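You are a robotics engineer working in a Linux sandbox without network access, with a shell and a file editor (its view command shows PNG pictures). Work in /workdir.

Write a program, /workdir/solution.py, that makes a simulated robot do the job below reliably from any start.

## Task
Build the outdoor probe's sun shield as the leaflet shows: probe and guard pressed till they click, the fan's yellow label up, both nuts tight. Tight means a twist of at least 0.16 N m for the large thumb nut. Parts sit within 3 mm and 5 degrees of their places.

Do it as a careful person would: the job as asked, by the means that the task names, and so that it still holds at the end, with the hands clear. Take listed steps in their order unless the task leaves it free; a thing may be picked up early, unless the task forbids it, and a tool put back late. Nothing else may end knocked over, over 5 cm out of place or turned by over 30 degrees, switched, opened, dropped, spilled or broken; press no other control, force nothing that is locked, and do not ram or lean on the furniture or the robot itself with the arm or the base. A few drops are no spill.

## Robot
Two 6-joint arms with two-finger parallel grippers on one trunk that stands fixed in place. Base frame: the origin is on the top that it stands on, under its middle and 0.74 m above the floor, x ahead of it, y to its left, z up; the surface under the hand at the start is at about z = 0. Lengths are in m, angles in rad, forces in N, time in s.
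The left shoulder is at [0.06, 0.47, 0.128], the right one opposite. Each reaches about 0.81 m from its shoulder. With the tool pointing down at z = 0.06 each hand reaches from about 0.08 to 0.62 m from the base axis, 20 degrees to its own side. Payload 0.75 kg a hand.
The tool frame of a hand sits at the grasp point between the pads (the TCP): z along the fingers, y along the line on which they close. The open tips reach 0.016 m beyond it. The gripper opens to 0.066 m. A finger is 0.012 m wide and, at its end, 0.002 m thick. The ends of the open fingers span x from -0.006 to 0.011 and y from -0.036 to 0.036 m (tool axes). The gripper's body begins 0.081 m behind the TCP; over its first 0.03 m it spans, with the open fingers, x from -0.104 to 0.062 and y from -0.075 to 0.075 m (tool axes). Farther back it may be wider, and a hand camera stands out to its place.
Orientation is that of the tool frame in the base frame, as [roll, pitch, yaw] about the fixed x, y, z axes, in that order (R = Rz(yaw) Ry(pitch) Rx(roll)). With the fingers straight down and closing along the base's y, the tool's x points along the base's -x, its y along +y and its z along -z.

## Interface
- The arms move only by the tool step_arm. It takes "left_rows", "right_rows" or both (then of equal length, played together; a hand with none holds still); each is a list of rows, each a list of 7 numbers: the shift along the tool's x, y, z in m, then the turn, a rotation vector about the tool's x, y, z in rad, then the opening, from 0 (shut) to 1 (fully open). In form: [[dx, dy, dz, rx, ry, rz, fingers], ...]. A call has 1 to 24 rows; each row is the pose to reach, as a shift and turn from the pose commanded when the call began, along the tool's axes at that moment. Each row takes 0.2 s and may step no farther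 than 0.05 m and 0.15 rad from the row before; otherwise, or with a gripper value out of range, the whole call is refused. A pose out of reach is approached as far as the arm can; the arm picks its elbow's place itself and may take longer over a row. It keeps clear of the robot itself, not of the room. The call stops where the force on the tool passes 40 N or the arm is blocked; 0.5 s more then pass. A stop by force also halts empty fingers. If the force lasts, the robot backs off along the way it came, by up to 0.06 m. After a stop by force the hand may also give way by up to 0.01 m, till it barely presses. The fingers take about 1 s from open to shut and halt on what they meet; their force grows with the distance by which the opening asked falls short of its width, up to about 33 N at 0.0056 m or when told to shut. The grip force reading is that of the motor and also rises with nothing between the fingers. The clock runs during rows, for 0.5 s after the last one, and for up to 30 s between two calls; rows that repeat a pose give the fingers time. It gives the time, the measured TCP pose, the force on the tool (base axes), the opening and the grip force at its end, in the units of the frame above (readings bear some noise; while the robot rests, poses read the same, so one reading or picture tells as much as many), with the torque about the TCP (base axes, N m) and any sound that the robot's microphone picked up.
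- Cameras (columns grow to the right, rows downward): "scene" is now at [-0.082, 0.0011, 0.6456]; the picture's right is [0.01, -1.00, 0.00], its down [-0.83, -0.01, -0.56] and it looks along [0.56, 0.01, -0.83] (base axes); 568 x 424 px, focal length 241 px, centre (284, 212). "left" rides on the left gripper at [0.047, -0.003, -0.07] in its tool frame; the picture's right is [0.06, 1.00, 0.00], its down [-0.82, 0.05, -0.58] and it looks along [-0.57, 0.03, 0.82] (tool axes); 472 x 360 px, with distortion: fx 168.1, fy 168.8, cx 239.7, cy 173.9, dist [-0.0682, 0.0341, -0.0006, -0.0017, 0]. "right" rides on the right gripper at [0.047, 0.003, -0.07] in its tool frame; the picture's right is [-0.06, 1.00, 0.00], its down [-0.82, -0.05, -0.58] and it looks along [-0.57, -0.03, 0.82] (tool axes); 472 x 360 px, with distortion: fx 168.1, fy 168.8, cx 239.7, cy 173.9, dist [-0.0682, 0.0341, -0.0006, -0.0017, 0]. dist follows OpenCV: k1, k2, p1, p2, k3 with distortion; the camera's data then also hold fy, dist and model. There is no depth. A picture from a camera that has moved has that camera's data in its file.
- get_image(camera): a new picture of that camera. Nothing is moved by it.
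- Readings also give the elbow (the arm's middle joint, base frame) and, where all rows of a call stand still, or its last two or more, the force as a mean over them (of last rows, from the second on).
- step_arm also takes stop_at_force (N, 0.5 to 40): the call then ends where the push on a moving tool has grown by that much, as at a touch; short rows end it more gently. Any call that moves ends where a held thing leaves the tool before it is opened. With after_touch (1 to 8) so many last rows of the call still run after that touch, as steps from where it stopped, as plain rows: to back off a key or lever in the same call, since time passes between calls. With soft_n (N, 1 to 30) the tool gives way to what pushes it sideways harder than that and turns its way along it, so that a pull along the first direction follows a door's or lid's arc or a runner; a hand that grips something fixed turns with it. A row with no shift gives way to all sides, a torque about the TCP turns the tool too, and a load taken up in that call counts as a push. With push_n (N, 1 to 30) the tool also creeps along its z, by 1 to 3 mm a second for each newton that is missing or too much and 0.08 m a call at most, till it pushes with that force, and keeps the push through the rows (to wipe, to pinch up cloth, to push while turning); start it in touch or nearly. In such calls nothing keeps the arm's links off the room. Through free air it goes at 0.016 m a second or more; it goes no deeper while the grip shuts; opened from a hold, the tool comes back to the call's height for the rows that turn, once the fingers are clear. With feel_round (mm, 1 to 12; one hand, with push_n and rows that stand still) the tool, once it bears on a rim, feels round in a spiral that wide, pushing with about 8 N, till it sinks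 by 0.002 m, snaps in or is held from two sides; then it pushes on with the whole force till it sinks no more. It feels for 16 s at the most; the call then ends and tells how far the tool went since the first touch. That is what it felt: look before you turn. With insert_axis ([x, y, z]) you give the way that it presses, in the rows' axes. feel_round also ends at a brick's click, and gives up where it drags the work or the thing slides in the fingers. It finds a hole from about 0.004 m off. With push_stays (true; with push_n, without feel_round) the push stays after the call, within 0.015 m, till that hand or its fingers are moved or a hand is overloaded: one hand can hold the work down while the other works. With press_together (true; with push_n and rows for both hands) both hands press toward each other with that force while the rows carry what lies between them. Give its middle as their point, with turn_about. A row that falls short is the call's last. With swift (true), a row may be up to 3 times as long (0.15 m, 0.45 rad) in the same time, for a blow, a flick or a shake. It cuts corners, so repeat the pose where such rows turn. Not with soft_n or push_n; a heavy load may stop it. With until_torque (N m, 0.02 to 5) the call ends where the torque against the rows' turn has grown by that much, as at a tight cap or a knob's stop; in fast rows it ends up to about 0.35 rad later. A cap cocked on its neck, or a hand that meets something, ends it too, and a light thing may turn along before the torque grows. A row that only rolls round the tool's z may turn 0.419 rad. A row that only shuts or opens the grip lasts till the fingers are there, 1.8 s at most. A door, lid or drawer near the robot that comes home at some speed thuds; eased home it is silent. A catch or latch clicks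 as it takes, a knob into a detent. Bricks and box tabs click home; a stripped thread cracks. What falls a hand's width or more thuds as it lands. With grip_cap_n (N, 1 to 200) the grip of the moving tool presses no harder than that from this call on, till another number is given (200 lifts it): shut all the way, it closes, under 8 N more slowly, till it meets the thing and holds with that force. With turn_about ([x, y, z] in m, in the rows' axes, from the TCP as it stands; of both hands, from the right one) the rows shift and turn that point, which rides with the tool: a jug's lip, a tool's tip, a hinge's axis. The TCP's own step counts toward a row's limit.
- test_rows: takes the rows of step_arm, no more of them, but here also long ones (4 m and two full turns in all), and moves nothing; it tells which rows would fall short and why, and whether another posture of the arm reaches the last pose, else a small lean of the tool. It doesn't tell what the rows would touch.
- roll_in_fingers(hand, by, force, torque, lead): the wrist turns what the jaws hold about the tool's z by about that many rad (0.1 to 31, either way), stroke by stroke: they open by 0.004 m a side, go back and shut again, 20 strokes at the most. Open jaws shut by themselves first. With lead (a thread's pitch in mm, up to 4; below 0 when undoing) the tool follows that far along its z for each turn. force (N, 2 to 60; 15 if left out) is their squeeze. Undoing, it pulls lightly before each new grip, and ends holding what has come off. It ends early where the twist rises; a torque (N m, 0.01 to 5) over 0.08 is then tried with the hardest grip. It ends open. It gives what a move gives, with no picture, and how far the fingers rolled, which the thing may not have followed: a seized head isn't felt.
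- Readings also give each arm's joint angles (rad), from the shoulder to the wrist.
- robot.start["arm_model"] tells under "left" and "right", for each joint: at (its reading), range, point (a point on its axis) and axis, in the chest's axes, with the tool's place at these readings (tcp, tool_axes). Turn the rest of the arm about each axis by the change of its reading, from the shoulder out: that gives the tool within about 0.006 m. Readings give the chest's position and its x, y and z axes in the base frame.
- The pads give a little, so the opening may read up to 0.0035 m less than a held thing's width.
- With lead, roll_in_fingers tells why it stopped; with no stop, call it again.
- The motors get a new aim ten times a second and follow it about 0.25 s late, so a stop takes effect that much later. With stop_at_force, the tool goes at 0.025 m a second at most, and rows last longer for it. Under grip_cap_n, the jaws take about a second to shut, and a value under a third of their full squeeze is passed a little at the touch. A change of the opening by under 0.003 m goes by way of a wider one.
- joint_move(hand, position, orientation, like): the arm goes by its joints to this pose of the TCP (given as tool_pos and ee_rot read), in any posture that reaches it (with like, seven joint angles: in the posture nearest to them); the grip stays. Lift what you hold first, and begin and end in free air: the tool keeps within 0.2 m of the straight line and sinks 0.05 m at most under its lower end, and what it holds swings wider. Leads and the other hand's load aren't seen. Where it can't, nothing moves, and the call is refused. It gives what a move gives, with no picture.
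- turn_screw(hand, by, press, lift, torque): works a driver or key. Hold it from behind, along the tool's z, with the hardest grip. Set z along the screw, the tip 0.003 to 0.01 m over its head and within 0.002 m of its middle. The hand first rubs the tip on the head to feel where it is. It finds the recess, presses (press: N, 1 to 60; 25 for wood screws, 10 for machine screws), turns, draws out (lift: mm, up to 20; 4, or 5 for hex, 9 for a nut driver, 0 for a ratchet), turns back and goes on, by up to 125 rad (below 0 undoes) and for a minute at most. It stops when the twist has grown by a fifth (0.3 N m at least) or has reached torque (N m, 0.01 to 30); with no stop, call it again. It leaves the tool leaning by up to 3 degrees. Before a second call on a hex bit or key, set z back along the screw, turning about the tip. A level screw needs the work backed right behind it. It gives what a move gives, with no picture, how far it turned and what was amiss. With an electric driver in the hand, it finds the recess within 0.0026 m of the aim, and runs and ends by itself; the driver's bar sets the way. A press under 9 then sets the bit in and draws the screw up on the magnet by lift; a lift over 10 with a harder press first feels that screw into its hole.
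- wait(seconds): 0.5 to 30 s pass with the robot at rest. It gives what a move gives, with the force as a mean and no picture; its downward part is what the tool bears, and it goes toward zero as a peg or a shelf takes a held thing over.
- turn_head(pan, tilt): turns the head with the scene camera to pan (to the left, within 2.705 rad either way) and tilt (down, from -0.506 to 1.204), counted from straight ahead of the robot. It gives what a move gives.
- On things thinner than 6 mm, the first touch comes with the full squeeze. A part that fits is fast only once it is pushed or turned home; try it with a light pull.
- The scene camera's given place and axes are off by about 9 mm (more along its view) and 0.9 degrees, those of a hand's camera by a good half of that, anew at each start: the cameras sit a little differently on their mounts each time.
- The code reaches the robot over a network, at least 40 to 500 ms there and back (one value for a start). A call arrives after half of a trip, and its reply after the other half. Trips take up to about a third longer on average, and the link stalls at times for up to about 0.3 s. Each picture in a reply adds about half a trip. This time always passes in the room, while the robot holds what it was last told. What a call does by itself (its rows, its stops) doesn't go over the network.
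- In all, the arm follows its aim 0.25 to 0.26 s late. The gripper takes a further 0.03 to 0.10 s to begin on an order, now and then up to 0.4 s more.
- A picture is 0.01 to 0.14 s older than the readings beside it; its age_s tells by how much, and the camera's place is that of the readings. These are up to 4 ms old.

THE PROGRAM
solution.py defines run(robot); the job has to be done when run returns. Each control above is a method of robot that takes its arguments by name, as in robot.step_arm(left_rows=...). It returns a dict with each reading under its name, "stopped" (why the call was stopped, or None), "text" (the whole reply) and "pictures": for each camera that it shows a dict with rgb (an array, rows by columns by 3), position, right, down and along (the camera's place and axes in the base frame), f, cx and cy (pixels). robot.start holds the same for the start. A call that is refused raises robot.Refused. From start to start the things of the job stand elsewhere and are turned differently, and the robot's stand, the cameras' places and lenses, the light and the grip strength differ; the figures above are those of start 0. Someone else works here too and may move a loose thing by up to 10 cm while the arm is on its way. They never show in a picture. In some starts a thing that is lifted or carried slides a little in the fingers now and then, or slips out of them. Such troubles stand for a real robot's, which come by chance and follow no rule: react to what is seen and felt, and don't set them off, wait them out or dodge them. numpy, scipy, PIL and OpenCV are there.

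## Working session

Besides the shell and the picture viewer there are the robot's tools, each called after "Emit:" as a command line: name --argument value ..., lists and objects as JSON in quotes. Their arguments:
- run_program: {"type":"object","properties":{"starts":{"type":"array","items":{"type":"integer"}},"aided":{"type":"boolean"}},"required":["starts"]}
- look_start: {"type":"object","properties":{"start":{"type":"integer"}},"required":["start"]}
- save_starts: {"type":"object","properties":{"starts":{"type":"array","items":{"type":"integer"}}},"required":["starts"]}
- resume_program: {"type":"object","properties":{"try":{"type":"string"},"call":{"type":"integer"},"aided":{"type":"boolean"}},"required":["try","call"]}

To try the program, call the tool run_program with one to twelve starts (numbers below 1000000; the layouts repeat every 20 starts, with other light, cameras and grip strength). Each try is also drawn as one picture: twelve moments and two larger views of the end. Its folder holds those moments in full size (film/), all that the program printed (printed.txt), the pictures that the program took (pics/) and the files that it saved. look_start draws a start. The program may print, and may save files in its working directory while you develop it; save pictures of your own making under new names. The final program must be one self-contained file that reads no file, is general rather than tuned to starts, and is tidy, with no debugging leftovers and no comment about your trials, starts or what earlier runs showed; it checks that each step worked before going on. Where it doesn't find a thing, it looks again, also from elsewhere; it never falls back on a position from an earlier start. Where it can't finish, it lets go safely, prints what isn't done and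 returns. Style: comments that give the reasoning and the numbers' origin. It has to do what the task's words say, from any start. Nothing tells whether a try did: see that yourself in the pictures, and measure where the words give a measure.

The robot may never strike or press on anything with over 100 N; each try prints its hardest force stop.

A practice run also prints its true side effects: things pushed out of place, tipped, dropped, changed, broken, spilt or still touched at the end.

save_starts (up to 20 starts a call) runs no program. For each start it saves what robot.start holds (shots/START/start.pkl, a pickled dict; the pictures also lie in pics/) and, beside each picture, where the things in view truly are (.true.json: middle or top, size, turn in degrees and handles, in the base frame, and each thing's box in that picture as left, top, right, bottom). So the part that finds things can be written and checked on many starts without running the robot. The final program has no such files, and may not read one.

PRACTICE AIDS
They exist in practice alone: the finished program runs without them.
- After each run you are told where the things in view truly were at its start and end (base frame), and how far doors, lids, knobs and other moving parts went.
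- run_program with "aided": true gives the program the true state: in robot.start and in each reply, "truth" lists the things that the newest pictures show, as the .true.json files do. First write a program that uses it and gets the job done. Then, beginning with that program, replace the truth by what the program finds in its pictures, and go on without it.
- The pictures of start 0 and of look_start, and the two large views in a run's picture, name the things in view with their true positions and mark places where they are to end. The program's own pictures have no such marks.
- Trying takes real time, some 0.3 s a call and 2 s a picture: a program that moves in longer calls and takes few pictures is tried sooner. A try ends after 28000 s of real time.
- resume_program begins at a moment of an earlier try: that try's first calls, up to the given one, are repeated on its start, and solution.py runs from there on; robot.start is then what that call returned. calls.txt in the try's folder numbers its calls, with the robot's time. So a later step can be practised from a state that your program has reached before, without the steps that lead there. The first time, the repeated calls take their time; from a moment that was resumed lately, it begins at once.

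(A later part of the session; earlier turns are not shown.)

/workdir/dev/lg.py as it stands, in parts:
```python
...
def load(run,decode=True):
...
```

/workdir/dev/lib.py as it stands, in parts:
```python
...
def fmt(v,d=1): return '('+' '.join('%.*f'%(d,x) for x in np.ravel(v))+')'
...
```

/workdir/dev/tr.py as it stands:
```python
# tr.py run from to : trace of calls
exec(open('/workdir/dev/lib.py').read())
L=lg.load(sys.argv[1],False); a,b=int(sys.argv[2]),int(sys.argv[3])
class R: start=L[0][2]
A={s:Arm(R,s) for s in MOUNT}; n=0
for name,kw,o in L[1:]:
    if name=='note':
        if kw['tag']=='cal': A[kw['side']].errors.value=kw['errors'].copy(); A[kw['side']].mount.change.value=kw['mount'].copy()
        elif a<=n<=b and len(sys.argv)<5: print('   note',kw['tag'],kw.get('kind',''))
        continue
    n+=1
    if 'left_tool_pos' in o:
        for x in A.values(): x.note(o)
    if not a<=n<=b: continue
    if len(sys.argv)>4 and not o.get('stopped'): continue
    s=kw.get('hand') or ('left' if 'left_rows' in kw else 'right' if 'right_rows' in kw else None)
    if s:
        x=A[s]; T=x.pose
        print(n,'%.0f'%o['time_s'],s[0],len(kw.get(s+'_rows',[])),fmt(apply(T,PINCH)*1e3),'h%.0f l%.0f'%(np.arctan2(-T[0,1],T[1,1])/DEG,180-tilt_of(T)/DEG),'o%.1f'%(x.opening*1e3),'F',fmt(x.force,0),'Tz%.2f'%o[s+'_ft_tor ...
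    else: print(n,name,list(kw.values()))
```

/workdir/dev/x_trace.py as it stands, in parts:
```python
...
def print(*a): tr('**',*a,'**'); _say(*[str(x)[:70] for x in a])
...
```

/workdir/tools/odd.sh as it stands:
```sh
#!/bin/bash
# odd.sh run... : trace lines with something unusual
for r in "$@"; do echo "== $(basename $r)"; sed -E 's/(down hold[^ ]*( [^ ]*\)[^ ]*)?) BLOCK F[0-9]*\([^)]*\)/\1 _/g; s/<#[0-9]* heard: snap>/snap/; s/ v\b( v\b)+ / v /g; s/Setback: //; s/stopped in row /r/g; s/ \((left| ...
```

Emit:
run_program --starts '[180,181,182,183,184,185,186,187,195,197]' --aided true

```text
start 180: the program ran to its end; ended at 1417 s after 752 calls; force stops 0; side effects: none; picture: runs/032_start180/film.png
truly, at the start (base frame, m): shield foot middle [0.367, 0.107, 0.073], turned -90.0 degrees; louvre ring middle [0.269, 0.362, 0.012], turned 20.0 degrees; short spacer middle [0.4, -0.283, 0.013], turned 159.0 degrees; short spacer middle [0.276, -0.041, 0.013], turned -76.0 degrees; louvre ring middle [0.231, 0.134, 0.007], turned 90.0 degrees; short spacer middle [0.34, -0.149, 0.013], turned -76.0 degrees; short spacer middle [0.163, 0.02, 0.008], turned 165.0 degrees; louvre ring middle [0.409, 0.444, 0.012], turned -85.0 degrees; short spacer middle [0.422, 0.004, 0.008], turned -77.0 degrees; short spacer middle [0.458, -0.261, 0.013], turned -53.0 degrees; fan deck middle [0.421, 0.305, 0.017], turned -85.0 degrees; small fan middle [0.485, 0.096, 0.01], turned 47.0 degrees; shield roof middle [0.432, -0.083, 0.019], turned -90.0 degrees; long spacer middle [0.37, -0.304, 0.019], turned 140.0 degrees; long spacer middle [0.373, -0.187, 0.024], turned 149.0 degrees; long probe middle [0.178, -0.209, 0.022], turned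 -161.0 degrees
truly, at the end (base frame, m): shield foot middle [0.366, 0.108, 0.073], turned -90.0 degrees; louvre ring middle [0.365, 0.108, 0.032], turned -90.0 degrees; louvre ring middle [0.366, 0.107, 0.069], turned 90.0 degrees; louvre ring middle [0.366, 0.107, 0.05], turned -90.0 degrees; fan deck middle [0.366, 0.109, 0.092], turned -90.0 degrees; shield roof middle [0.366, 0.108, 0.135], turned -90.0 degrees; large thumb nut middle [0.366, 0.146, 0.141], turned 92.0 degrees; large thumb nut middle [0.366, 0.07, 0.141], turned 154.0 degrees; green t-shirt middle [0.307, -0.488, 0.039], its own corners (two of the hem, then the upper outer ends) [[0.388, -0.492, 0.006], [0.312, -0.511, 0.005], [0.291, -0.39, 0.005], [0.368, -0.561, 0.007]], the middle of its top edge [0.215, -0.435, 0.006], 17% lying open; washing basket middle [0.422, -0.478, 0.043], turned -90.0 degrees; green parts board middle [0.345, 0.368, 0.005], turned -85.0 degrees; orange t-shirt middle [0.514, -0.459, 0.039], its own corners (two of the hem, then the upper outer ends) [[0.49, -0.399, 0.005], [0.537, -0.45, 0.005], [0.504, -0.566, 0.005], [0.476, -0.483, 0.005]], the middle of its top edge [0.493, -0.475, 0.081], 17% lying open; blue plug middle [0.319, 0.69, 0.006], turned 90.0 degrees; red plug middle [0.277, 0.702, 0.006], turned 90.0 degrees; green plug middle [0.193, 0.695, 0.006], turned 90.0 degrees; orange plug middle [0.235, 0.73, 0.006], turned 90.0 degrees
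Setback: the louvre ring is not as it was
The sun shield is built.
sim 1417 s, 752 calls
real 2780 s cpu 137 s

start 181: the program ran to its end; ended at 1543 s after 800 calls; force stops 0; side effects: none; picture: runs/032_start181/film.png
truly, at the start (base frame, m): shield foot middle [0.395, 0.092, 0.073], turned -86.0 degrees; louvre ring middle [0.259, 0.424, 0.012], turned -79.0 degrees; short spacer middle [0.215, 0.129, 0.008], turned 70.0 degrees; short spacer middle [0.246, 0.05, 0.008], turned 151.0 degrees; louvre ring middle [0.285, 0.286, 0.012], turned -79.0 degrees; short spacer middle [0.415, -0.193, 0.013], turned -56.0 degrees; short spacer middle [0.519, -0.231, 0.008], turned -14.0 degrees; louvre ring middle [0.396, 0.45, 0.012], turned -79.0 degrees; short spacer middle [0.299, -0.266, 0.013], turned -88.0 degrees; short spacer middle [0.19, 0.093, 0.008], turned 36.0 degrees; fan deck middle [0.422, 0.313, 0.017], turned -79.0 degrees; small fan middle [0.114, -0.119, 0.01], turned -65.0 degrees; shield roof middle [0.423, -0.098, 0.019], turned -176.0 degrees; long spacer middle [0.1, -0.199, 0.019], turned -34.0 degrees; long spacer middle [0.563, -0.188, 0.019], turned -119.0 degrees; long probe middle [0.34, -0.012, 0.027], turned 118.0 degrees
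truly, at the end (base frame, m): shield foot middle [0.38, 0.082, 0.073], turned -101.0 degrees; louvre ring middle [0.38, 0.083, 0.032], turned 79.0 degrees; louvre ring middle [0.38, 0.082, 0.05], turned 79.0 degrees; louvre ring middle [0.38, 0.082, 0.069], turned -101.0 degrees; fan deck middle [0.38, 0.083, 0.092], turned -101.0 degrees; shield roof middle [0.38, 0.081, 0.135], turned -101.0 degrees; large thumb nut middle [0.387, 0.12, 0.141], turned -140.0 degrees; large thumb nut middle [0.372, 0.045, 0.141], turned -17.0 degrees; green t-shirt middle [0.307, -0.488, 0.039], its own corners (two of the hem, then the upper outer ends) [[0.388, -0.492, 0.006], [0.312, -0.511, 0.005], [0.291, -0.39, 0.005], [0.368, -0.561, 0.007]], the middle of its top edge [0.215, -0.435, 0.006], 17% lying open; washing basket middle [0.422, -0.478, 0.043], turned -90.0 degrees; green parts board middle [0.341, 0.368, 0.005], turned -79.0 degrees; orange t-shirt middle [0.514, -0.459, 0.039], its own corners (two of the hem, then the upper outer ends) [[0.49, -0.399, 0.005], [0.537, -0.45, 0.005], [0.504, -0.566, 0.005], [0.476, -0.483, 0.005]], the middle of its top edge [0.493, -0.475, 0.081], 17% lying open; blue plug middle [0.319, 0.69, 0.006], turned 90.0 degrees; red plug middle [0.277, 0.702, 0.006], turned 90.0 degrees; green parts board middle [0.368, -0.146, 0.008], turned -90.0 degrees
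Setback: the short spacer is not as it was
Setback: the fingers do not get hold of the short spacer
The sun shield is built.
sim 1543 s, 800 calls
real 2988 s cpu 152 s

start 182: the program ran to its end; ended at 1547 s after 806 calls; force stops 0; side effects: none; picture: runs/032_start182/film.png
truly, at the start (base frame, m): shield foot middle [0.369, 0.101, 0.073], turned -90.0 degrees; louvre ring middle [0.286, 0.422, 0.012], turned -95.0 degrees; short spacer middle [0.652, -0.189, 0.008], turned -149.0 degrees; louvre ring middle [0.261, 0.274, 0.012], turned -171.0 degrees; short spacer middle [0.134, -0.235, 0.008], turned 150.0 degrees; short spacer middle [0.436, -0.245, 0.013], turned 24.0 degrees; louvre ring middle [0.426, 0.41, 0.012], turned -95.0 degrees; fan deck middle [0.413, 0.27, 0.017], turned -95.0 degrees; small fan middle [0.108, -0.167, 0.01], turned 88.0 degrees; shield roof middle [0.432, -0.083, 0.019], turned -90.0 degrees; long spacer middle [0.326, -0.078, 0.024], turned -10.0 degrees; long spacer middle [0.293, -0.169, 0.024], turned -150.0 degrees; long probe middle [0.498, 0.135, 0.022], turned 146.0 degrees; sintered probe guard middle [0.166, -0.042, 0.013], turned -89.0 degrees; large thumb nut middle [0.271, 0.147, 0.007], turned 158.0 degrees; large thumb nut middle [0.244, -0.15, 0.012], turned 85.0 degrees
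truly, at the end (base frame, m): shield foot middle [0.368, 0.103, 0.073], turned -92.0 degrees; louvre ring middle [0.368, 0.102, 0.032], turned -92.0 degrees; louvre ring middle [0.367, 0.103, 0.05], turned 88.0 degrees; louvre ring middle [0.368, 0.102, 0.069], turned -92.0 degrees; fan deck middle [0.367, 0.103, 0.092], turned -92.0 degrees; shield roof middle [0.369, 0.103, 0.135], turned -92.0 degrees; large thumb nut middle [0.367, 0.065, 0.141], turned 99.0 degrees; large thumb nut middle [0.369, 0.141, 0.141], turned 162.0 degrees; green t-shirt middle [0.307, -0.488, 0.039], its own corners (two of the hem, then the upper outer ends) [[0.388, -0.492, 0.006], [0.312, -0.511, 0.005], [0.291, -0.39, 0.005], [0.368, -0.561, 0.007]], the middle of its top edge [0.215, -0.435, 0.006], 17% lying open; washing basket middle [0.422, -0.478, 0.043], turned -90.0 degrees; orange t-shirt middle [0.514, -0.459, 0.039], its own corners (two of the hem, then the upper outer ends) [[0.49, -0.399, 0.005], [0.537, -0.45, 0.005], [0.504, -0.566, 0.005], [0.476, -0.483, 0.005]], the middle of its top edge [0.493, -0.475, 0.081], 17% lying open; green parts board middle [0.349, 0.346, 0.005], turned -95.0 degrees; blue plug middle [0.319, 0.69, 0.006], turned 90.0 degrees; red plug middle [0.277, 0.702, 0.006], turned 90.0 degrees; green plug middle [0.193, 0.695, 0.006], turned 90.0 degrees; orange plug middle [0.235, 0.73, 0.006], turned 90.0 degrees
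Setback: the louvre ring has slipped out of the fingers
Setback: the short spacer is not as it was
The sun shield is built.
sim 1547 s, 806 calls
real 2990 s cpu 191 s

start 183: the program ran to its end; ended at 1636 s after 851 calls; force stops 0; side effects: none; picture: runs/032_start183/film.png
truly, at the start (base frame, m): shield foot middle [0.393, 0.071, 0.073], turned 172.0 degrees; louvre ring middle [0.283, 0.391, 0.012], turned -92.0 degrees; short spacer middle [0.156, 0.033, 0.008], turned -50.0 degrees; short spacer middle [0.232, -0.032, 0.008], turned -51.0 degrees; louvre ring middle [0.279, 0.252, 0.012], turned -92.0 degrees; short spacer middle [0.316, -0.353, 0.008], turned -110.0 degrees; short spacer middle [0.437, -0.244, 0.013], turned 164.0 degrees; louvre ring middle [0.423, 0.388, 0.012], turned -92.0 degrees; short spacer middle [0.193, -0.14, 0.008], turned -7.0 degrees; short spacer middle [0.256, 0.081, 0.008], turned -111.0 degrees; fan deck middle [0.419, 0.248, 0.017], turned -92.0 degrees; small fan middle [0.296, -0.277, 0.015], turned 121.0 degrees; shield roof middle [0.432, -0.133, 0.019], turned -90.0 degrees; long spacer middle [0.617, -0.315, 0.019], turned -77.0 degrees; long spacer middle [0.215, -0.336, 0.019], turned -78.0 degrees; long probe middle [0.129, 0.096, 0.022], turned -37.0 degrees
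truly, at the end (base frame, m): shield foot middle [0.39, 0.078, 0.073], turned 165.0 degrees; louvre ring middle [0.391, 0.077, 0.032], turned -15.0 degrees; louvre ring middle [0.39, 0.078, 0.05], turned -16.0 degrees; louvre ring middle [0.39, 0.078, 0.069], turned 164.0 degrees; fan deck middle [0.39, 0.078, 0.092], turned -16.0 degrees; shield roof middle [0.39, 0.078, 0.135], turned -16.0 degrees; large thumb nut middle [0.427, 0.068, 0.141], turned -160.0 degrees; large thumb nut middle [0.354, 0.088, 0.141], turned -46.0 degrees; green t-shirt middle [0.307, -0.538, 0.039], its own corners (two of the hem, then the upper outer ends) [[0.388, -0.542, 0.006], [0.312, -0.561, 0.005], [0.291, -0.44, 0.005], [0.368, -0.611, 0.007]], the middle of its top edge [0.215, -0.485, 0.006], 17% lying open; washing basket middle [0.422, -0.528, 0.043], turned -90.0 degrees; orange t-shirt middle [0.515, -0.509, 0.039], its own corners (two of the hem, then the upper outer ends) [[0.49, -0.449, 0.005], [0.537, -0.5, 0.005], [0.504, -0.616, 0.005], [0.476, -0.533, 0.005]], the middle of its top edge [0.493, -0.525, 0.081], 17% lying open; green parts board middle [0.351, 0.32, 0.005], turned -92.0 degrees; blue plug middle [0.319, 0.64, 0.006], turned 90.0 degrees; red plug middle [0.277, 0.652, 0.006], turned 90.0 degrees; green plug middle [0.193, 0.645, 0.006], turned 90.0 degrees; orange plug middle [0.235, 0.68, 0.006], turned 90.0 degrees
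The sun shield is built.
sim 1636 s, 851 calls
real 3289 s cpu 151 s

start 184: the program ran to its end; ended at 1767 s after 824 calls; force stops 0; side effects: none; picture: runs/032_start184/film.png
truly, at the start (base frame, m): shield foot middle [0.362, 0.098, 0.073], turned 101.0 degrees; louvre ring middle [0.263, 0.447, 0.012], turned -85.0 degrees; short spacer middle [0.233, -0.282, 0.013], turned 61.0 degrees; short spacer middle [0.582, -0.188, 0.008], turned 164.0 degrees; louvre ring middle [0.275, 0.307, 0.012], turned -85.0 degrees; short spacer middle [0.266, -0.073, 0.013], turned 139.0 degrees; short spacer middle [0.155, -0.189, 0.008], turned -24.0 degrees; louvre ring middle [0.402, 0.459, 0.012], turned -85.0 degrees; short spacer middle [0.329, -0.272, 0.013], turned -159.0 degrees; short spacer middle [0.663, -0.206, 0.008], turned 135.0 degrees; fan deck middle [0.415, 0.32, 0.017], turned -85.0 degrees; small fan middle [0.219, 0.122, 0.01], turned 40.0 degrees; shield roof middle [0.432, -0.083, 0.019], turned -90.0 degrees; long spacer middle [0.272, -0.028, 0.024], turned 29.0 degrees; long spacer middle [0.269, -0.259, 0.024], turned 134.0 degrees; long probe middle [0.521, -0.148, 0.022], turned -22.0 degrees
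truly, at the end (base frame, m): shield foot middle [0.365, 0.102, 0.073], turned 100.0 degrees; louvre ring middle [0.365, 0.102, 0.032], turned -80.0 degrees; louvre ring middle [0.365, 0.102, 0.05], turned -80.0 degrees; louvre ring middle [0.365, 0.101, 0.069], turned -80.0 degrees; fan deck middle [0.365, 0.102, 0.092], turned -81.0 degrees; shield roof middle [0.365, 0.102, 0.135], turned -80.0 degrees; large thumb nut middle [0.371, 0.065, 0.141], turned 117.0 degrees; large thumb nut middle [0.358, 0.14, 0.141], turned -136.0 degrees; green t-shirt middle [0.307, -0.488, 0.039], its own corners (two of the hem, then the upper outer ends) [[0.388, -0.492, 0.006], [0.312, -0.511, 0.005], [0.291, -0.39, 0.005], [0.368, -0.561, 0.007]], the middle of its top edge [0.215, -0.435, 0.006], 17% lying open; washing basket middle [0.422, -0.478, 0.043], turned -90.0 degrees; green parts board middle [0.34, 0.383, 0.005], turned -85.0 degrees; orange t-shirt middle [0.514, -0.459, 0.039], its own corners (two of the hem, then the upper outer ends) [[0.49, -0.399, 0.005], [0.537, -0.45, 0.005], [0.504, -0.566, 0.005], [0.476, -0.483, 0.005]], the middle of its top edge [0.493, -0.475, 0.081], 17% lying open; blue plug middle [0.319, 0.69, 0.006], turned 90.0 degrees; red plug middle [0.277, 0.702, 0.006], turned 90.0 degrees; green plug middle [0.193, 0.695, 0.006], turned 90.0 degrees; orange plug middle [0.235, 0.73, 0.006], turned 90.0 degrees
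Setback: the thumb nut is not as it was
The sun shield is built.
sim 1767 s, 824 calls
real 3448 s cpu 168 s

start 185: the program ran to its end; ended at 1680 s after 738 calls; force stops 0; side effects: none; picture: runs/032_start185/film.png
truly, at the start (base frame, m): shield foot middle [0.378, 0.105, 0.073], turned -89.0 degrees; louvre ring middle [0.263, 0.444, 0.012], turned -83.0 degrees; short spacer middle [0.134, -0.089, 0.008], turned 27.0 degrees; short spacer middle [0.335, -0.021, 0.013], turned 175.0 degrees; louvre ring middle [0.28, 0.305, 0.012], turned -83.0 degrees; short spacer middle [0.152, -0.195, 0.008], turned -132.0 degrees; short spacer middle [0.196, -0.053, 0.008], turned 26.0 degrees; louvre ring middle [0.402, 0.461, 0.012], turned -83.0 degrees; short spacer middle [0.269, 0.193, 0.008], turned -50.0 degrees; short spacer middle [0.5, 0.026, 0.008], turned 2.0 degrees; fan deck middle [0.419, 0.322, 0.017], turned -83.0 degrees; small fan middle [0.42, -0.218, 0.015], turned -94.0 degrees; shield roof middle [0.432, -0.083, 0.019], turned -90.0 degrees; long spacer middle [0.47, 0.106, 0.019], turned 129.0 degrees; long spacer middle [0.281, -0.111, 0.024], turned 33.0 degrees; long probe middle [0.5, 0.072, 0.022], turned -5.0 degrees
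truly, at the end (base frame, m): shield foot middle [0.371, 0.102, 0.073], turned -98.0 degrees; louvre ring middle [0.371, 0.101, 0.032], turned -98.0 degrees; louvre ring middle [0.37, 0.101, 0.05], turned -98.0 degrees; louvre ring middle [0.371, 0.101, 0.069], turned -97.0 degrees; fan deck middle [0.371, 0.102, 0.092], turned -98.0 degrees; shield roof middle [0.371, 0.102, 0.135], turned -99.0 degrees; large thumb nut middle [0.376, 0.139, 0.141], turned 97.0 degrees; large thumb nut middle [0.365, 0.064, 0.141], turned -17.0 degrees; green t-shirt middle [0.307, -0.488, 0.039], its own corners (two of the hem, then the upper outer ends) [[0.388, -0.493, 0.006], [0.312, -0.511, 0.005], [0.291, -0.39, 0.005], [0.368, -0.561, 0.007]], the middle of its top edge [0.215, -0.435, 0.006], 17% lying open; washing basket middle [0.422, -0.478, 0.043], turned -90.0 degrees; green parts board middle [0.341, 0.383, 0.005], turned -83.0 degrees; orange t-shirt middle [0.514, -0.459, 0.039], its own corners (two of the hem, then the upper outer ends) [[0.49, -0.399, 0.005], [0.537, -0.45, 0.005], [0.504, -0.567, 0.005], [0.475, -0.484, 0.005]], the middle of its top edge [0.493, -0.475, 0.081], 17% lying open; blue plug middle [0.319, 0.69, 0.006], turned 90.0 degrees; red plug middle [0.277, 0.702, 0.006], turned 90.0 degrees; green plug middle [0.193, 0.695, 0.006], turned 90.0 degrees; orange plug middle [0.235, 0.73, 0.006], turned 90.0 degrees
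Setback: the long spacer is not as it was
The sun shield is built.
sim 1680 s, 738 calls
real 3274 s cpu 132 s

start 186: the program ran to its end; ended at 1557 s after 745 calls; force stops 0; side effects: none; picture: runs/032_start186/film.png
truly, at the start (base frame, m): shield foot middle [0.253, 0.106, 0.073], turned -7.0 degrees; louvre ring middle [0.303, 0.432, 0.012], turned -90.0 degrees; short spacer middle [0.481, -0.303, 0.008], turned 67.0 degrees; short spacer middle [0.546, -0.166, 0.008], turned -69.0 degrees; louvre ring middle [0.302, 0.292, 0.012], turned -90.0 degrees; short spacer middle [0.253, -0.03, 0.013], turned 143.0 degrees; short spacer middle [0.27, -0.194, 0.013], turned 58.0 degrees; louvre ring middle [0.443, 0.431, 0.012], turned -90.0 degrees; short spacer middle [0.43, 0.007, 0.008], turned 172.0 degrees; short spacer middle [0.167, -0.281, 0.008], turned -166.0 degrees; fan deck middle [0.442, 0.291, 0.017], turned -90.0 degrees; small fan middle [0.343, -0.218, 0.015], turned 18.0 degrees; shield roof middle [0.432, -0.083, 0.019], turned -90.0 degrees; long spacer middle [0.45, 0.045, 0.019], turned -3.0 degrees; long spacer middle [0.385, -0.279, 0.024], turned -93.0 degrees; long probe middle [0.233, -0.146, 0.027], turned -96.0 degrees
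truly, at the end (base frame, m): shield foot middle [0.255, 0.111, 0.073], turned -11.0 degrees; louvre ring middle [0.256, 0.11, 0.032], turned -11.0 degrees; louvre ring middle [0.256, 0.111, 0.05], turned -11.0 degrees; louvre ring middle [0.255, 0.111, 0.069], turned -11.0 degrees; fan deck middle [0.255, 0.111, 0.092], turned -11.0 degrees; shield roof middle [0.256, 0.11, 0.135], turned 169.0 degrees; large thumb nut middle [0.292, 0.103, 0.141], turned -125.0 degrees; large thumb nut middle [0.218, 0.118, 0.141], turned -21.0 degrees; green t-shirt middle [0.307, -0.488, 0.039], its own corners (two of the hem, then the upper outer ends) [[0.388, -0.493, 0.006], [0.312, -0.511, 0.005], [0.291, -0.39, 0.005], [0.368, -0.561, 0.007]], the middle of its top edge [0.215, -0.435, 0.006], 17% lying open; washing basket middle [0.422, -0.478, 0.043], turned -90.0 degrees; green parts board middle [0.372, 0.362, 0.005], turned -90.0 degrees; orange t-shirt middle [0.514, -0.459, 0.039], its own corners (two of the hem, then the upper outer ends) [[0.49, -0.399, 0.005], [0.537, -0.45, 0.005], [0.504, -0.567, 0.005], [0.475, -0.484, 0.005]], the middle of its top edge [0.493, -0.475, 0.081], 17% lying open; blue plug middle [0.319, 0.69, 0.006], turned 90.0 degrees; red plug middle [0.277, 0.702, 0.006], turned 90.0 degrees; green plug middle [0.193, 0.695, 0.006], turned 90.0 degrees; orange plug middle [0.235, 0.73, 0.006], turned 90.0 degrees
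The sun shield is built.
sim 1556 s, 745 calls
real 2999 s cpu 133 s

start 187: the program ran to its end; ended at 1700 s after 822 calls; force stops 0; side effects: none; picture: runs/032_start187/film.png
truly, at the start (base frame, m): shield foot middle [0.366, 0.106, 0.073], turned 84.0 degrees; louvre ring middle [0.29, 0.445, 0.012], turned -99.0 degrees; short spacer middle [0.345, -0.213, 0.013], turned 172.0 degrees; short spacer middle [0.189, -0.244, 0.008], turned 135.0 degrees; louvre ring middle [0.267, 0.306, 0.012], turned -99.0 degrees; short spacer middle [0.347, -0.164, 0.013], turned 107.0 degrees; short spacer middle [0.424, -0.221, 0.013], turned 74.0 degrees; louvre ring middle [0.428, 0.422, 0.012], turned -99.0 degrees; short spacer middle [0.159, 0.062, 0.008], turned -11.0 degrees; short spacer middle [0.192, -0.065, 0.008], turned 94.0 degrees; fan deck middle [0.405, 0.284, 0.017], turned -99.0 degrees; small fan middle [0.597, -0.163, 0.01], turned -129.0 degrees; shield roof middle [0.432, -0.083, 0.019], turned -90.0 degrees; long spacer middle [0.326, -0.058, 0.024], turned -55.0 degrees; long spacer middle [0.587, -0.241, 0.019], turned -156.0 degrees; long probe middle [0.493, 0.123, 0.022], turned -34.0 degrees
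truly, at the end (base frame, m): shield foot middle [0.361, 0.108, 0.073], turned 79.0 degrees; louvre ring middle [0.361, 0.107, 0.032], turned 79.0 degrees; louvre ring middle [0.361, 0.108, 0.05], turned -101.0 degrees; louvre ring middle [0.36, 0.107, 0.069], turned 79.0 degrees; fan deck middle [0.361, 0.108, 0.092], turned -100.0 degrees; shield roof middle [0.361, 0.108, 0.135], turned -101.0 degrees; large thumb nut middle [0.368, 0.145, 0.141], turned -59.0 degrees; large thumb nut middle [0.354, 0.07, 0.141], turned 96.0 degrees; green t-shirt middle [0.307, -0.488, 0.039], its own corners (two of the hem, then the upper outer ends) [[0.388, -0.493, 0.006], [0.312, -0.511, 0.005], [0.291, -0.39, 0.005], [0.368, -0.561, 0.007]], the middle of its top edge [0.215, -0.435, 0.006], 17% lying open; washing basket middle [0.422, -0.478, 0.043], turned -90.0 degrees; green parts board middle [0.349, 0.364, 0.005], turned -99.0 degrees; orange t-shirt middle [0.514, -0.459, 0.039], its own corners (two of the hem, then the upper outer ends) [[0.49, -0.399, 0.005], [0.537, -0.45, 0.005], [0.504, -0.567, 0.005], [0.475, -0.484, 0.005]], the middle of its top edge [0.493, -0.475, 0.081], 17% lying open; blue plug middle [0.319, 0.69, 0.006], turned 90.0 degrees; red plug middle [0.277, 0.702, 0.006], turned 90.0 degrees; green plug middle [0.193, 0.695, 0.006], turned 90.0 degrees; orange plug middle [0.235, 0.73, 0.006], turned 90.0 degrees
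The sun shield is built.
sim 1700 s, 822 calls
real 3230 s cpu 140 s

start 195: the program ran to its end; ended at 610 s after 303 calls; force stops 0; side effects: sh short01 is still touched; picture: runs/032_start195/film.png
truly, at the start (base frame, m): shield foot middle [0.44, 0.108, 0.073], turned -106.0 degrees; louvre ring middle [0.301, 0.464, 0.012], turned -95.0 degrees; short spacer middle [0.365, -0.173, 0.013], turned -157.0 degrees; short spacer middle [0.306, -0.305, 0.008], turned -36.0 degrees; louvre ring middle [0.289, 0.325, 0.012], turned -95.0 degrees; short spacer middle [0.252, 0.025, 0.008], turned -108.0 degrees; short spacer middle [0.295, -0.076, 0.013], turned 120.0 degrees; louvre ring middle [0.44, 0.452, 0.012], turned -95.0 degrees; short spacer middle [0.113, -0.245, 0.008], turned 142.0 degrees; short spacer middle [0.568, -0.205, 0.008], turned 27.0 degrees; fan deck middle [0.428, 0.313, 0.017], turned -95.0 degrees; small fan middle [0.306, -0.22, 0.015], turned -10.0 degrees; shield roof middle [0.432, -0.083, 0.019], turned -90.0 degrees; long spacer middle [0.234, -0.211, 0.024], turned 11.0 degrees; long spacer middle [0.176, -0.142, 0.019], turned -39.0 degrees; sintered probe guard middle [0.214, 0.135, 0.013], turned -60.0 degrees
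truly, at the end (base frame, m): shield foot middle [0.44, 0.108, 0.073], turned -106.0 degrees; louvre ring middle [0.44, 0.107, 0.032], turned 74.0 degrees; short spacer middle [0.307, -0.305, 0.008], turned -36.0 degrees; louvre ring middle [0.439, 0.107, 0.05], turned 74.0 degrees; louvre ring middle [0.44, 0.108, 0.069], turned -106.0 degrees; fan deck middle [0.428, 0.313, 0.017], turned -95.0 degrees; small fan middle [0.306, -0.22, 0.015], turned -10.0 degrees; shield roof middle [0.432, -0.083, 0.019], turned -90.0 degrees; long spacer middle [0.235, -0.211, 0.024], turned 11.0 degrees; long spacer middle [0.176, -0.142, 0.019], turned -39.0 degrees; long probe middle [0.44, 0.108, 0.041], turned -102.0 degrees; sintered probe guard middle [0.44, 0.108, 0.057], turned -15.0 degrees; large thumb nut middle [0.118, -0.124, 0.007], turned -163.0 degrees; large thumb nut middle [0.255, 0.069, 0.007], turned -30.0 degrees; green parts board middle [0.368, -0.148, 0.008], turned -90.0 degrees; green t-shirt middle [0.307, -0.488, 0.039], its own corners (two of the hem, then the upper outer ends) [[0.388, -0.492, 0.006], [0.312, -0.511, 0.005], [0.291, -0.39, 0.005], [0.368, -0.561, 0.007]], the middle of its top edge [0.215, -0.435, 0.006], 17% lying open
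Setback: there is no free way for the hand
Setback: there is no free way for the hand
Setback: there is no free way for the hand
Setback: there is no free way for the hand
Setback: there is no free way for the hand
Setback: there is no free way for the hand
Setback: there is no free way for the hand
Setback: there is no free way for the hand
Setback: there is no free way for the hand
Setback: there is no free way for the hand
Setback: there is no free way for the hand
Setback: there is no free way for the hand
Setback: there is no free way for the hand
Setback: there is no free way for the hand
Setback: there is no free way for the hand
Setback: there is no free way for the hand
Setback: there is no free way for the hand
Setback: there is no free way for the hand
Not done: the short spacer is not on, the short spacer is not on, the 
sim 599 s, 303 calls
real 1053 s cpu 151 s

start 197: the program ran to its end; ended at 2808 s after 1271 calls; force stops 0; side effects: none; picture: runs/032_start197/film.png
truly, at the start (base frame, m): shield foot middle [0.386, 0.083, 0.073], turned -7.0 degrees; louvre ring middle [0.302, 0.449, 0.012], turned -92.0 degrees; louvre ring middle [0.161, 0.241, 0.007], turned -10.0 degrees; short spacer middle [0.346, -0.302, 0.008], turned -27.0 degrees; short spacer middle [0.505, 0.173, 0.008], turned -151.0 degrees; louvre ring middle [0.442, 0.445, 0.012], turned -92.0 degrees; short spacer middle [0.375, -0.27, 0.013], turned 37.0 degrees; short spacer middle [0.349, -0.051, 0.013], turned 22.0 degrees; fan deck middle [0.438, 0.305, 0.017], turned -92.0 degrees; small fan middle [0.29, -0.066, 0.015], turned -158.0 degrees; shield roof middle [0.432, -0.083, 0.019], turned -90.0 degrees; long spacer middle [0.278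, -0.165, 0.024], turned 76.0 degrees; long spacer middle [0.432, -0.197, 0.024], turned -89.0 degrees; sintered probe guard middle [0.229, 0.042, 0.013], turned -155.0 degrees; large thumb nut middle [0.523, -0.183, 0.009], turned 56.0 degrees; large thumb nut middle [0.522, -0.233, 0.009], turned 50.0 degrees
truly, at the end (base frame, m): shield foot middle [0.367, 0.078, 0.073], turned -15.0 degrees; louvre ring middle [0.368, 0.077, 0.032], turned -15.0 degrees; louvre ring middle [0.367, 0.078, 0.05], turned -15.0 degrees; louvre ring middle [0.367, 0.077, 0.069], turned 165.0 degrees; fan deck middle [0.367, 0.077, 0.092], turned -16.0 degrees; shield roof middle [0.367, 0.078, 0.135], turned -16.0 degrees; large thumb nut middle [0.404, 0.068, 0.141], turned -22.0 degrees; large thumb nut middle [0.33, 0.088, 0.141], turned 47.0 degrees; green t-shirt middle [0.307, -0.488, 0.039], its own corners (two of the hem, then the upper outer ends) [[0.388, -0.493, 0.006], [0.312, -0.511, 0.005], [0.291, -0.39, 0.005], [0.368, -0.561, 0.007]], the middle of its top edge [0.215, -0.435, 0.006], 17% lying open; washing basket middle [0.422, -0.478, 0.043], turned -90.0 degrees; green parts board middle [0.37, 0.377, 0.005], turned -91.0 degrees; orange t-shirt middle [0.514, -0.459, 0.039], its own corners (two of the hem, then the upper outer ends) [[0.49, -0.399, 0.005], [0.537, -0.45, 0.005], [0.504, -0.567, 0.005], [0.475, -0.484, 0.005]], the middle of its top edge [0.493, -0.475, 0.081], 17% lying open; blue plug middle [0.319, 0.69, 0.006], turned 90.0 degrees; red plug middle [0.277, 0.702, 0.006], turned 90.0 degrees; green plug middle [0.193, 0.695, 0.006], turned 90.0 degrees; orange plug middle [0.235, 0.73, 0.006], turned 90.0 degrees
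Setback: the probe has slipped out of the fingers
Setback: the probe has slipped out of the fingers
Setback: the long spacer is not as it was
Setback: the thumb nut is not as it was
Setback: the thumb nut is not as it was
The sun shield is built.
sim 2808 s, 1271 calls
real 6019 s cpu 255 s
```

```bash
cd /workdir; W=560 tools/odd.sh runs/032* | sed -E 's/(\*\* there is no free way for the hand \*\* down )+/NOWAY /g'
```

```text
== 032_start180
5 louvre ri #188 [L0#188 loc8 loc9 EXAM#190 SEEK louvr 1.07 (376 430 12)t0 true(7.1 -1.3 0.1)T0 ** the louvre ring is not as it was **
18 final #745 stk69 stk66 stk71 sit90(1 -1 1) sit86 sit87 ** The sun shield is built. ** ** sim 1417 s, 752 calls ** ** real 2780 s cpu 137 s **
== 032_start181
3 short spa #132 [L30#132 loc17 EXAM#134 SEEK short 1.08 (294 166 8)t0 true(-1.8 0.1 0.0)T0 ** the short spacer is not as it was **
10 short spa #353 [R20#353 loc80 v(-1.2 0.5 -0.6) EXAM#362 SEEK short 0.79 (520 -233 8)t0 true(-0.1 3.2 0.1)T0 ** the fingers do not get hold of the short spacer **
18 final #793 stk64 stk70 stk72 sit79 sit74 sit88 ** The sun shield is built. ** ** sim 1543 s, 800 calls ** ** real 2988 s cpu 152 s **
== 032_start182
2 louvre ri #110 [L0#110 loc98 loc98 v o32.6] <#118 r9 LEFT> ** the louvre ring has slipped out of the fingers **
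4 short spa #232 [L30#232 loc0 EXAM#234 SEEK short 1.09 (220 157 8)t0 true(0.4 0.2 0.0)T0 ** the short spacer is not as it was **
18 final #799 stk73 stk74 stk77 sit83 sit84 sit87 ** The sun shield is built. ** ** sim 1547 s, 806 calls ** ** real 2990 s cpu 191 s **
== 032_start183
    run_down #628 stk89 at_nut98 v(-0.4 -0.5 -4.6) S2 S2 S3 S2 S3 <#658 r15 LEFT> S2@1.9 True
18 final #842 stk78 stk81 stk82 sit92 sit91 sit92 ** The sun shield is built. ** ** sim 1636 s, 851 calls ** ** real 3289 s cpu 151 s **
== 032_start184
17 thumb nut #687 [R30#687 loc52 EXAM#690 SEEK thumb 0.81 (106 -210 7)t0 true(0.7 0.9 -0.2)T0 ** the thumb nut is not as it was **
18 final #817 stk85 stk79 stk86 sit91 sit81 sit89 ** The sun shield is built. ** ** sim 1767 s, 824 calls ** ** real 3448 s cpu 168 s **
== 032_start185
13 long spac #400 [L30#400 loc53 EXAM#402 SEEK long  0.78 (283 -112 24)t0 true(-1.7 1.2 -0.2)T0 ** the long spacer is not as it was **
18 final #731 stk78 stk81 stk79 sit82 sit83 sit95 ** The sun shield is built. ** ** sim 1680 s, 738 calls ** ** real 3274 s cpu 132 s **
== 032_start186
1 probe gua #77 [L30#77 loc100 v o11.6] hold100 stk83 tip75t2 v snap p6 p0 <#97 heard: pop> |#98 stk83 ok TRUE(-1.0 2.0 0.5)T3
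18 final #736 stk75 stk74 stk74 sit96(1 -1 1) sit90 sit92 ** The sun shield is built. ** ** sim 1556 s, 745 calls ** ** real 2999 s cpu 133 s **
== 032_start187
18 final #815 stk78 stk80 stk82 sit84 sit93 sit79 ** The sun shield is built. ** ** sim 1700 s, 822 calls ** ** real 3230 s cpu 140 s **
== 032_start195
9 short spa #295 [R30#295 loc72 v o11.8] down NOWAY ** Setback: there is no free way for the hand ** down ** Setback: there is no free way for the hand ** down ** Setback: there is no free way for the hand ** down ** Setback: there is no free way for the hand ** down ** Setback: there is no free way for the hand ** down ** Setback: there is no free way for the hand ** down ** Setback: there is no free way for the hand ** down ** Setback: there is no free way for the hand ** down ** Setback: there is no free way for 
== 032_start197
0 probe #53 stk76 [L30#55 loc80 v o10.5] <#65 r2 LEFT> ** the probe has slipped out of the fingers **
0 probe #68 AGAIN#68 anc1 find_discs100(2 1 -0) stk71 stk76 stk71 SEEK probe 0.89 (367 58 22)t90 true(-0.4 -4.9 -0.0)T90 [R50#119 loc61t90 v o10.7] down ** the probe has slipped out of the fingers **
13 long spac #589 [L36#589 loc53 EXAM#591 SEEK long  0.74 (281 -162 24)t0 true(-2.6 -3.2 -0.1)T0 ** the long spacer is not as it was **
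16 thumb nut #699 [R30#699 loc35 EXAM#702 SEEK thumb 0.87 (526 -176 8)t22 true(-2.9 -6.7 0.6)T23 ** the thumb nut is not as it was **
    run_down #780 stk85(3 3 0) at_nut81 v S3 S3 S3 <#801 r13 LEFT> S2@1.4 True TRUE(0.0 1.3 0.3)T0
18 final #1262 stk82 stk79 stk82 sit94(-0 1 1) sit88 sit91 ** The sun shield is built. ** ** sim 2808 s, 1271 calls ** ** real 6019 s cpu 255 s **
```

```bash
cd /workdir; grep -l "heard: pop" runs/*/trace.txt; grep -oh "heard: [a-z ,]*" runs/0[23]*/trace.txt | sort | uniq -c; head -3 runs/032_start186/trace.txt | cut -c1-250; python dev/tr.py 032_start186 87 100 | cut -c1-160; cat > /tmp/a.py <<'E'
exec(open('/workdir/dev/lib.py').read())
for r in ('032_start186','032_start185','032_start184'):
  L=lg.load(r,False); n=0; last=None
  for name,kw,o in L[1:]:
    if name=='note': continue
    n+=1
    if name=='get_image' and n>60:
        T={t['name']:t for t in o['truth']}
        if all(k in T for k in('long probe','sintered probe guard','shield foot')):
            f=np.array(T['shield foot']['centre'])*(1,1,0); s=[(fmt((T[k]['centre']-f)*1e3,0),T[k]['tilt'],T[k]['foot_top_z']) for k in ('long probe','sintered probe guard')]
            if [x[1:] for x in s]!=last: print(n,s)
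            last=[x[1:] for x in s]
print(T.get('long probe') or o.get('truth',[0])[0])
E
python /tmp/a.py | cut -c1-300 | head -30; grep -h "^[01] probe" runs/032*/trace.txt | grep -o "tip.*\|snap.*" | sed -E 's/<#[0-9]* heard: //' | cut -c1-110
```

```text
runs/030_start156/trace.txt
runs/032_start186/trace.txt
      2 heard: pop
     77 heard: snap
     26 heard: thud
      2 heard: thud, thud
      1 heard: thud, thud, thud

0 probe #0 anc0 anc0 find_discs71 find_discs97(-1 -2 -0) find_discs100(2 -1 -0) find_discs100(-2 0 -0) find_discs100(1 2 -0) find_discs100(-2 0 -0) SURVEY#52 18/18
0 probe #53 stk78 [L30#55 loc65 v o10.5] hold83 stk71 v v v <#71 heard: snap> p6 p0 |#74 stk80 ok TRUE(0.0 2.0 1.0)T3
87 get_image ['left']
88 199 l 4 (246.1 108.3 82.8) h-97 l33 o11.6 F (0 0 2) Tz-0.09 
89 201 l 4 (246.8 108.0 77.2) h-97 l33 o11.6 F (1 -0 2) Tz-0.06 
90 202 l 3 (246.8 108.6 74.3) h-97 l33 o11.6 F (1 -0 2) Tz-0.10 
91 203 l 4 (247.4 108.5 70.1) h-97 l33 o11.6 F (-0 -1 2) Tz-0.11 
92 205 l 3 (247.7 108.2 67.5) h-97 l33 o11.6 F (0 0 2) Tz-0.11 
93 206 l 4 (248.3 107.1 60.0) h-97 l33 o11.6 F (-0 0 2) Tz-0.06 
94 208 l 4 (248.3 107.0 57.9) h-97 l33 o11.6 F (1 -1 2) Tz-0.09 
95 209 l 4 (247.7 108.5 54.7) h-97 l32 o11.6 F (1 -0 5) Tz-0.04 heard: snap
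96 211 l 4 (247.8 108.6 54.8) h-97 l32 o11.6 F (-0 -0 -2) Tz0.06 
97 212 l 1 (247.9 108.6 54.8) h-97 l32 o18.6 F (0 0 -1) Tz0.01 heard: pop
98 215 l 11 (247.0 107.7 165.5) h-97 l32 o18.6 F (-0 -1 -3) Tz0.06 
99 218 l 10 (250.6 121.9 177.9) h-96 l12 o65.9 F (0 0 2) Tz-0.01 
   note look_at_stack None
100 get_image ['left']
65 [('(1 0 71)', 1, [0.05, 0.093]), ('(-151 -192 13)', 0, [0.0, 0.025])]
76 [('(0 2 42)', 3, [0.02, 0.063]), ('(-151 -192 13)', 0, [0.0, 0.025])]
100 [('(0 1 41)', 3, [0.019, 0.063]), ('(-1 2 57)', 3, [0.044, 0.07])]
391 [('(0 1 41)', 2, [0.019, 0.063]), ('(0 2 57)', 2, [0.044, 0.07])]
601 [('(0 0 41)', 2, [0.02, 0.063]), ('(0 1 57)', 2, [0.044, 0.07])]
700 [('(0 1 41)', 2, [0.02, 0.063]), ('(0 2 57)', 2, [0.045, 0.07])]
66 [('(-1 -1 70)', 0, [0.048, 0.091]), ('(-138 -284 18)', 0, [0.005, 0.03])]
80 [('(0 0 41)', 2, [0.019, 0.063]), ('(-138 -284 18)', 0, [0.005, 0.03])]
89 [('(0 0 41)', 2, [0.019, 0.063]), ('(-1 0 99)', 0, [0.086, 0.111])]
112 [('(-1 0 41)', 3, [0.019, 0.063]), ('(-1 0 57)', 3, [0.044, 0.07])]
157 [('(-1 0 41)', 2, [0.019, 0.063]), ('(-1 0 57)', 2, [0.044, 0.07])]
287 [('(-1 0 41)', 2, [0.019, 0.062]), ('(-1 0 57)', 2, [0.044, 0.07])]
697 [('(-1 0 41)', 1, [0.019, 0.062]), ('(-1 0 57)', 1, [0.044, 0.07])]
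79 [('(-179 -63 22)', 0, [0.0, 0.043]), ('(-68 -211 18)', 0, [0.005, 0.03])]
103 [('(0 0 41)', 3, [0.019, 0.063]), ('(-68 -211 18)', 0, [0.005, 0.03])]
110 [('(0 0 41)', 3, [0.019, 0.063]), ('(-1 -1 97)', 0, [0.084, 0.109])]
119 [('(0 0 41)', 1, [0.019, 0.062]), ('(-1 -1 97)', 5, [0.084, 0.11])]
127 [('(0 0 41)', 0, [0.019, 0.062]), ('(0 0 97)', 3, [0.084, 0.11])]
140 [('(0 0 41)', 0, [0.019, 0.062]), ('(0 0 57)', 0, [0.044, 0.069])]
{'name': 'shield foot', 'centre': [0.365, 0.102, 0.073], 'size': [0.13, 0.13, 0.146], 'yaw': 100.0, 'tilt': 0, 'foot_top_z': [0.0, 0.146]}
snap> p9 p0 |#77 stk90 ok TRUE(-1.0 -0.0 0.0)T3
tip50t7 v BLOCK F9(2.0 1.0 4.9) hold96 stk75 tip72 v v v snap> p6 p0 |#110 stk86 ok TRUE(-1.0 0.0 0.5)T1
snap> p9 p0 |#77 stk85 ok TRUE(0.0 -0.0 -0.0)T0
tip72 v v v snap> p6 p0 |#103 stk86 ok
snap> p6 p0 |#76 stk86 ok TRUE(-1.0 0.0 0.0)T3
tip69 v BLOCK F5(0.7 0.6 5.8) hold95 stk84 tip64 v v v snap> p6 p0 |#107 stk87 ok TRUE(-1.0 1.0 0.5)T2
snap> p9 p0 |#76 stk81 ok TRUE(0.0 1.0 0.0)T3
tip86t2 v v v snap> p6 p0 |#116 stk81 ok
snap> p9 p0 |#98 stk88 ok TRUE(0.0 0.0 -0.0)T3
tip53t6 v BLOCK F8(1.4 -0.3 4.7) hold95 stk86 tip72t2 v BLOCK F8(3.3 0.0 5.1) hold100 stk84 tip64 v v v snap> 
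snap> p6 p0 |#75 stk88 ok TRUE(0.0 0.0 0.0)T2
tip75 v v v snap> p6 p0 |#100 stk89 ok
snap> p6 p0 |#74 stk80 ok TRUE(0.0 2.0 1.0)T3
tip75t2 v v v snap> p6 p0 <#97 heard: pop> |#98 stk83 ok TRUE(-1.0 2.0 0.5)T3
snap> p9 p0 |#76 stk89 ok TRUE(-1.0 0.0 -0.0)T1
tip72 v v v(1.7 0.0 0.7) snap> p6 p0 |#122 stk88 ok TRUE(-1.0 0.0 0.5)T0
snap> p9 p0 |#78 stk78 ok TRUE(0.0 0.0 -0.0)T1
tip72 v v v snap> p6 p0 |#101 stk77 ok TRUE(0.0 -0.0 0.5)T1
snap> v p0 |#204 stk73 ok TRUE(0.0 0.0 -0.0)T1
tip75 v v v snap> p6 p0 |#228 stk69 ok TRUE(0.0 0.0 0.5)T1
```

```bash
cd /workdir; sed -n '/^16 thumb/,$p' runs/032_start197/trace.txt | sed -E 's/stopped in row[^>]*/LEFT/; s/Setback: //' | cut -c1-260
```

```text
16 thumb nut #699 [R30#699 loc35 EXAM#702 SEEK thumb 0.87 (526 -176 8)t22 true(-2.9 -6.7 0.6)T23 ** the thumb nut is not as it was **
16 thumb nut #710 [R0#710 loc52 EXAM#712 SEEK thumb 0.86 (526 -227 9)t20 true(-3.9 -6.1 0.3)T21 ** the thumb nut is not as it was **
16 thumb nut #719 [R30#719 loc93t22 v o23.5] down hold66 v @(169 21 7) [L0#734 loc82 v o23.8] hold83 stk77 tip80 v BLOCK F7(0.2 -0.7 3.3) hold79(1 0 3) stk81 tip50 v(0.2 -0.7 -2.5) v BLOCK F9(-1.4 -0.0 1.2) |#766 stk84 sit82 ok TRUE(0.2 -0.4 0.0)T0
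17 tighten #769
    run_down #769 stk85 at_nut89 v S5 False TRUE(0.2 1.5 -0.1)T0
    run_down #780 stk85(3 3 0) at_nut81 v S3 S3 S3 <#801 LEFT> S2@1.4 True TRUE(0.0 1.3 0.3)T0
    pull_tight #804 anc0 stk81(2 3 0) at_nut81 v r4/1 p6 r7/1 r5/6 r11/5 r10/5 r17/14 r18/9 r23/22 r14/4 r21/20 r22/19 r21/15 r15/14 r17/18 p0 False TRUE(0.0 -0.5 0.3)T0
    run_down #832 stk69 at_nut79 v S5 False TRUE(0.0 1.6 0.2)T0
    run_down #844 stk72(3 3 0) at_nut80 v(-0.3 0.1 -2.9) <#853 tq> S3@2.8 True TRUE(0.1 1.3 -0.0)T0
    pull_tight #856 anc0 stk81(2 2 0) at_nut82 v r9/2 p6 r14/10 r12/7 r13/8 r15/3 r18/12 r18/10 r22/13 r24/18 r25/16 r27/19 r27/24 p0 False TRUE(0.2 -0.1 -0.0)T0
    run_down #883 stk77 at_nut81 v(-0.6 -1.0 -2.6) <#892 tq> S2@-2.5 True TRUE(0.2 -0.2 -0.0)T0
    pull_tight #895 anc0 stk77 at_nut79 v(-0.0 -0.2 -3.3) r8/4 p6 r16/7 r30/27 r18/14 r13/14 r15/11 r19/15 r24/19 r29/26 r30/26 r28/24 r28/22 r25/24 r31/22 r29/17 r27/19 p0 False TRUE(0.2 -0.2 -0.0)T0
    run_down #927 stk74 at_nut76 v <#939 tq> S2@-2.6 True TRUE(0.2 -0.3 -0.0)T0
    pull_tight #942 anc1 stk76 at_nut83 v(-0.1 0.3 -3.6) r6/0 p6 r28/20 r35/21 r25/21 r20/15 r17/8 r20/11 r24/17 r21/14 r27/20 r29/18 r32/22 r34/28 r32/23 r35/29 r35/31 p0 True TRUE(0.2 -0.2 -0.0)T0
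17 thumb nut #975 [R30#975 loc87t20 v o23.1] down hold24/73(3 0 0) BLOCK F8(1.1 0.8 0.6) @(169 21 7) [L0#996 loc85 v(-1.3 0.4 -1.7) o23.1] hold76 stk91 tip77 v(-1.2 -0.4 -0.8) v v |#1017 stk78 sit79 ok TRUE(-0.2 1.1 0.0)T0
18 tighten #1020
    run_down #1020 stk81 at_nut87 v S6 False TRUE(-0.2 2.0 -0.1)T0
    run_down #1031 stk75(-5 -3 0) at_nut85 v S2 S4 False TRUE(-0.1 2.9 0.7)T0
    run_down #1046 stk78(-3 -0 0) at_nut82 v S5 False TRUE(-0.0 1.9 0.6)T0
    run_down #1058 stk76(-4 -3 0) at_nut88 v S2 S4 False TRUE(-0.0 2.7 0.4)T0
    run_down #1074 stk74(-3 -2 0) at_nut80 v <#1083 tq> S2@1.8 True TRUE(-0.1 2.5 -0.0)T0
    pull_tight #1086 anc1 stk76(-2 -1 0) at_nut86 v(-1.2 0.0 -3.6) r1/-1 p6 r11/9 r13/5 r12/5 r8/7 r13/5 r19/5 r16/6 r17/9 r13/8 r24/18 r20/11 r22/16 p0 False TRUE(-0.3 0.3 -0.0)T0
    run_down #1113 stk78 at_nut85 v <#1124 tq> S18@-1.6 True TRUE(-0.4 2.7 -0.0)T0
    pull_tight #1127 anc1 stk78(-4 -1 0) at_nut88 v r4/0 p6 r17/12 r13/7 r10/5 r17/8 r17/13 r19/15 r17/9 r21/9 r25/22 r26/14 r25/14 r29/17 r27/22 r28/19 p0 False TRUE(0.4 1.1 -0.0)T0
    run_down #1157 stk80 at_nut87 v <#1168 tq> S1@-2.8 True TRUE(0.3 0.8 -0.0)T0
    pull_tight #1171 anc1 stk79 at_nut87 v(-1.0 -0.7 -0.7) r6/3 p6 r15/7 r7/2 r3/-2 r21/16 r27/21 r24/19 r23/16 r19/17 r18/11 r8/4 r13/11 r23/15 p0 False TRUE(0.3 0.9 -0.0)T0
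    run_down #1198 stk79 at_nut90 v <#1208 tq> S14@-1.6 True TRUE(1.3 2.7 -0.0)T0
    pull_tight #1211 anc1 stk78(-7 -4 0) at_nut78 v r2/0 p6 r13/8 r11/7 r8/3 r6/1 r17/12 r14/9 r20/12 r24/16 r25/15 r29/16 r31/15 r29/21 r29/24 r33/25 p0 True TRUE(-0.2 0.5 -0.0)T0
18 tighten #1242
    pull_tight #1242 stk80 at_nut88 v r3/5 p6 r17/3 r8/-1 r9/7 r25/24 r44/32 p0 True TRUE(0.3 -0.2 -0.0)T0
18 final #1262 stk82 stk79 stk82 sit94(-0 1 1) sit88 sit91 ** The sun shield is built. ** ** sim 2808 s, 1271 calls ** ** real 6019 s cpu 255 s **
```

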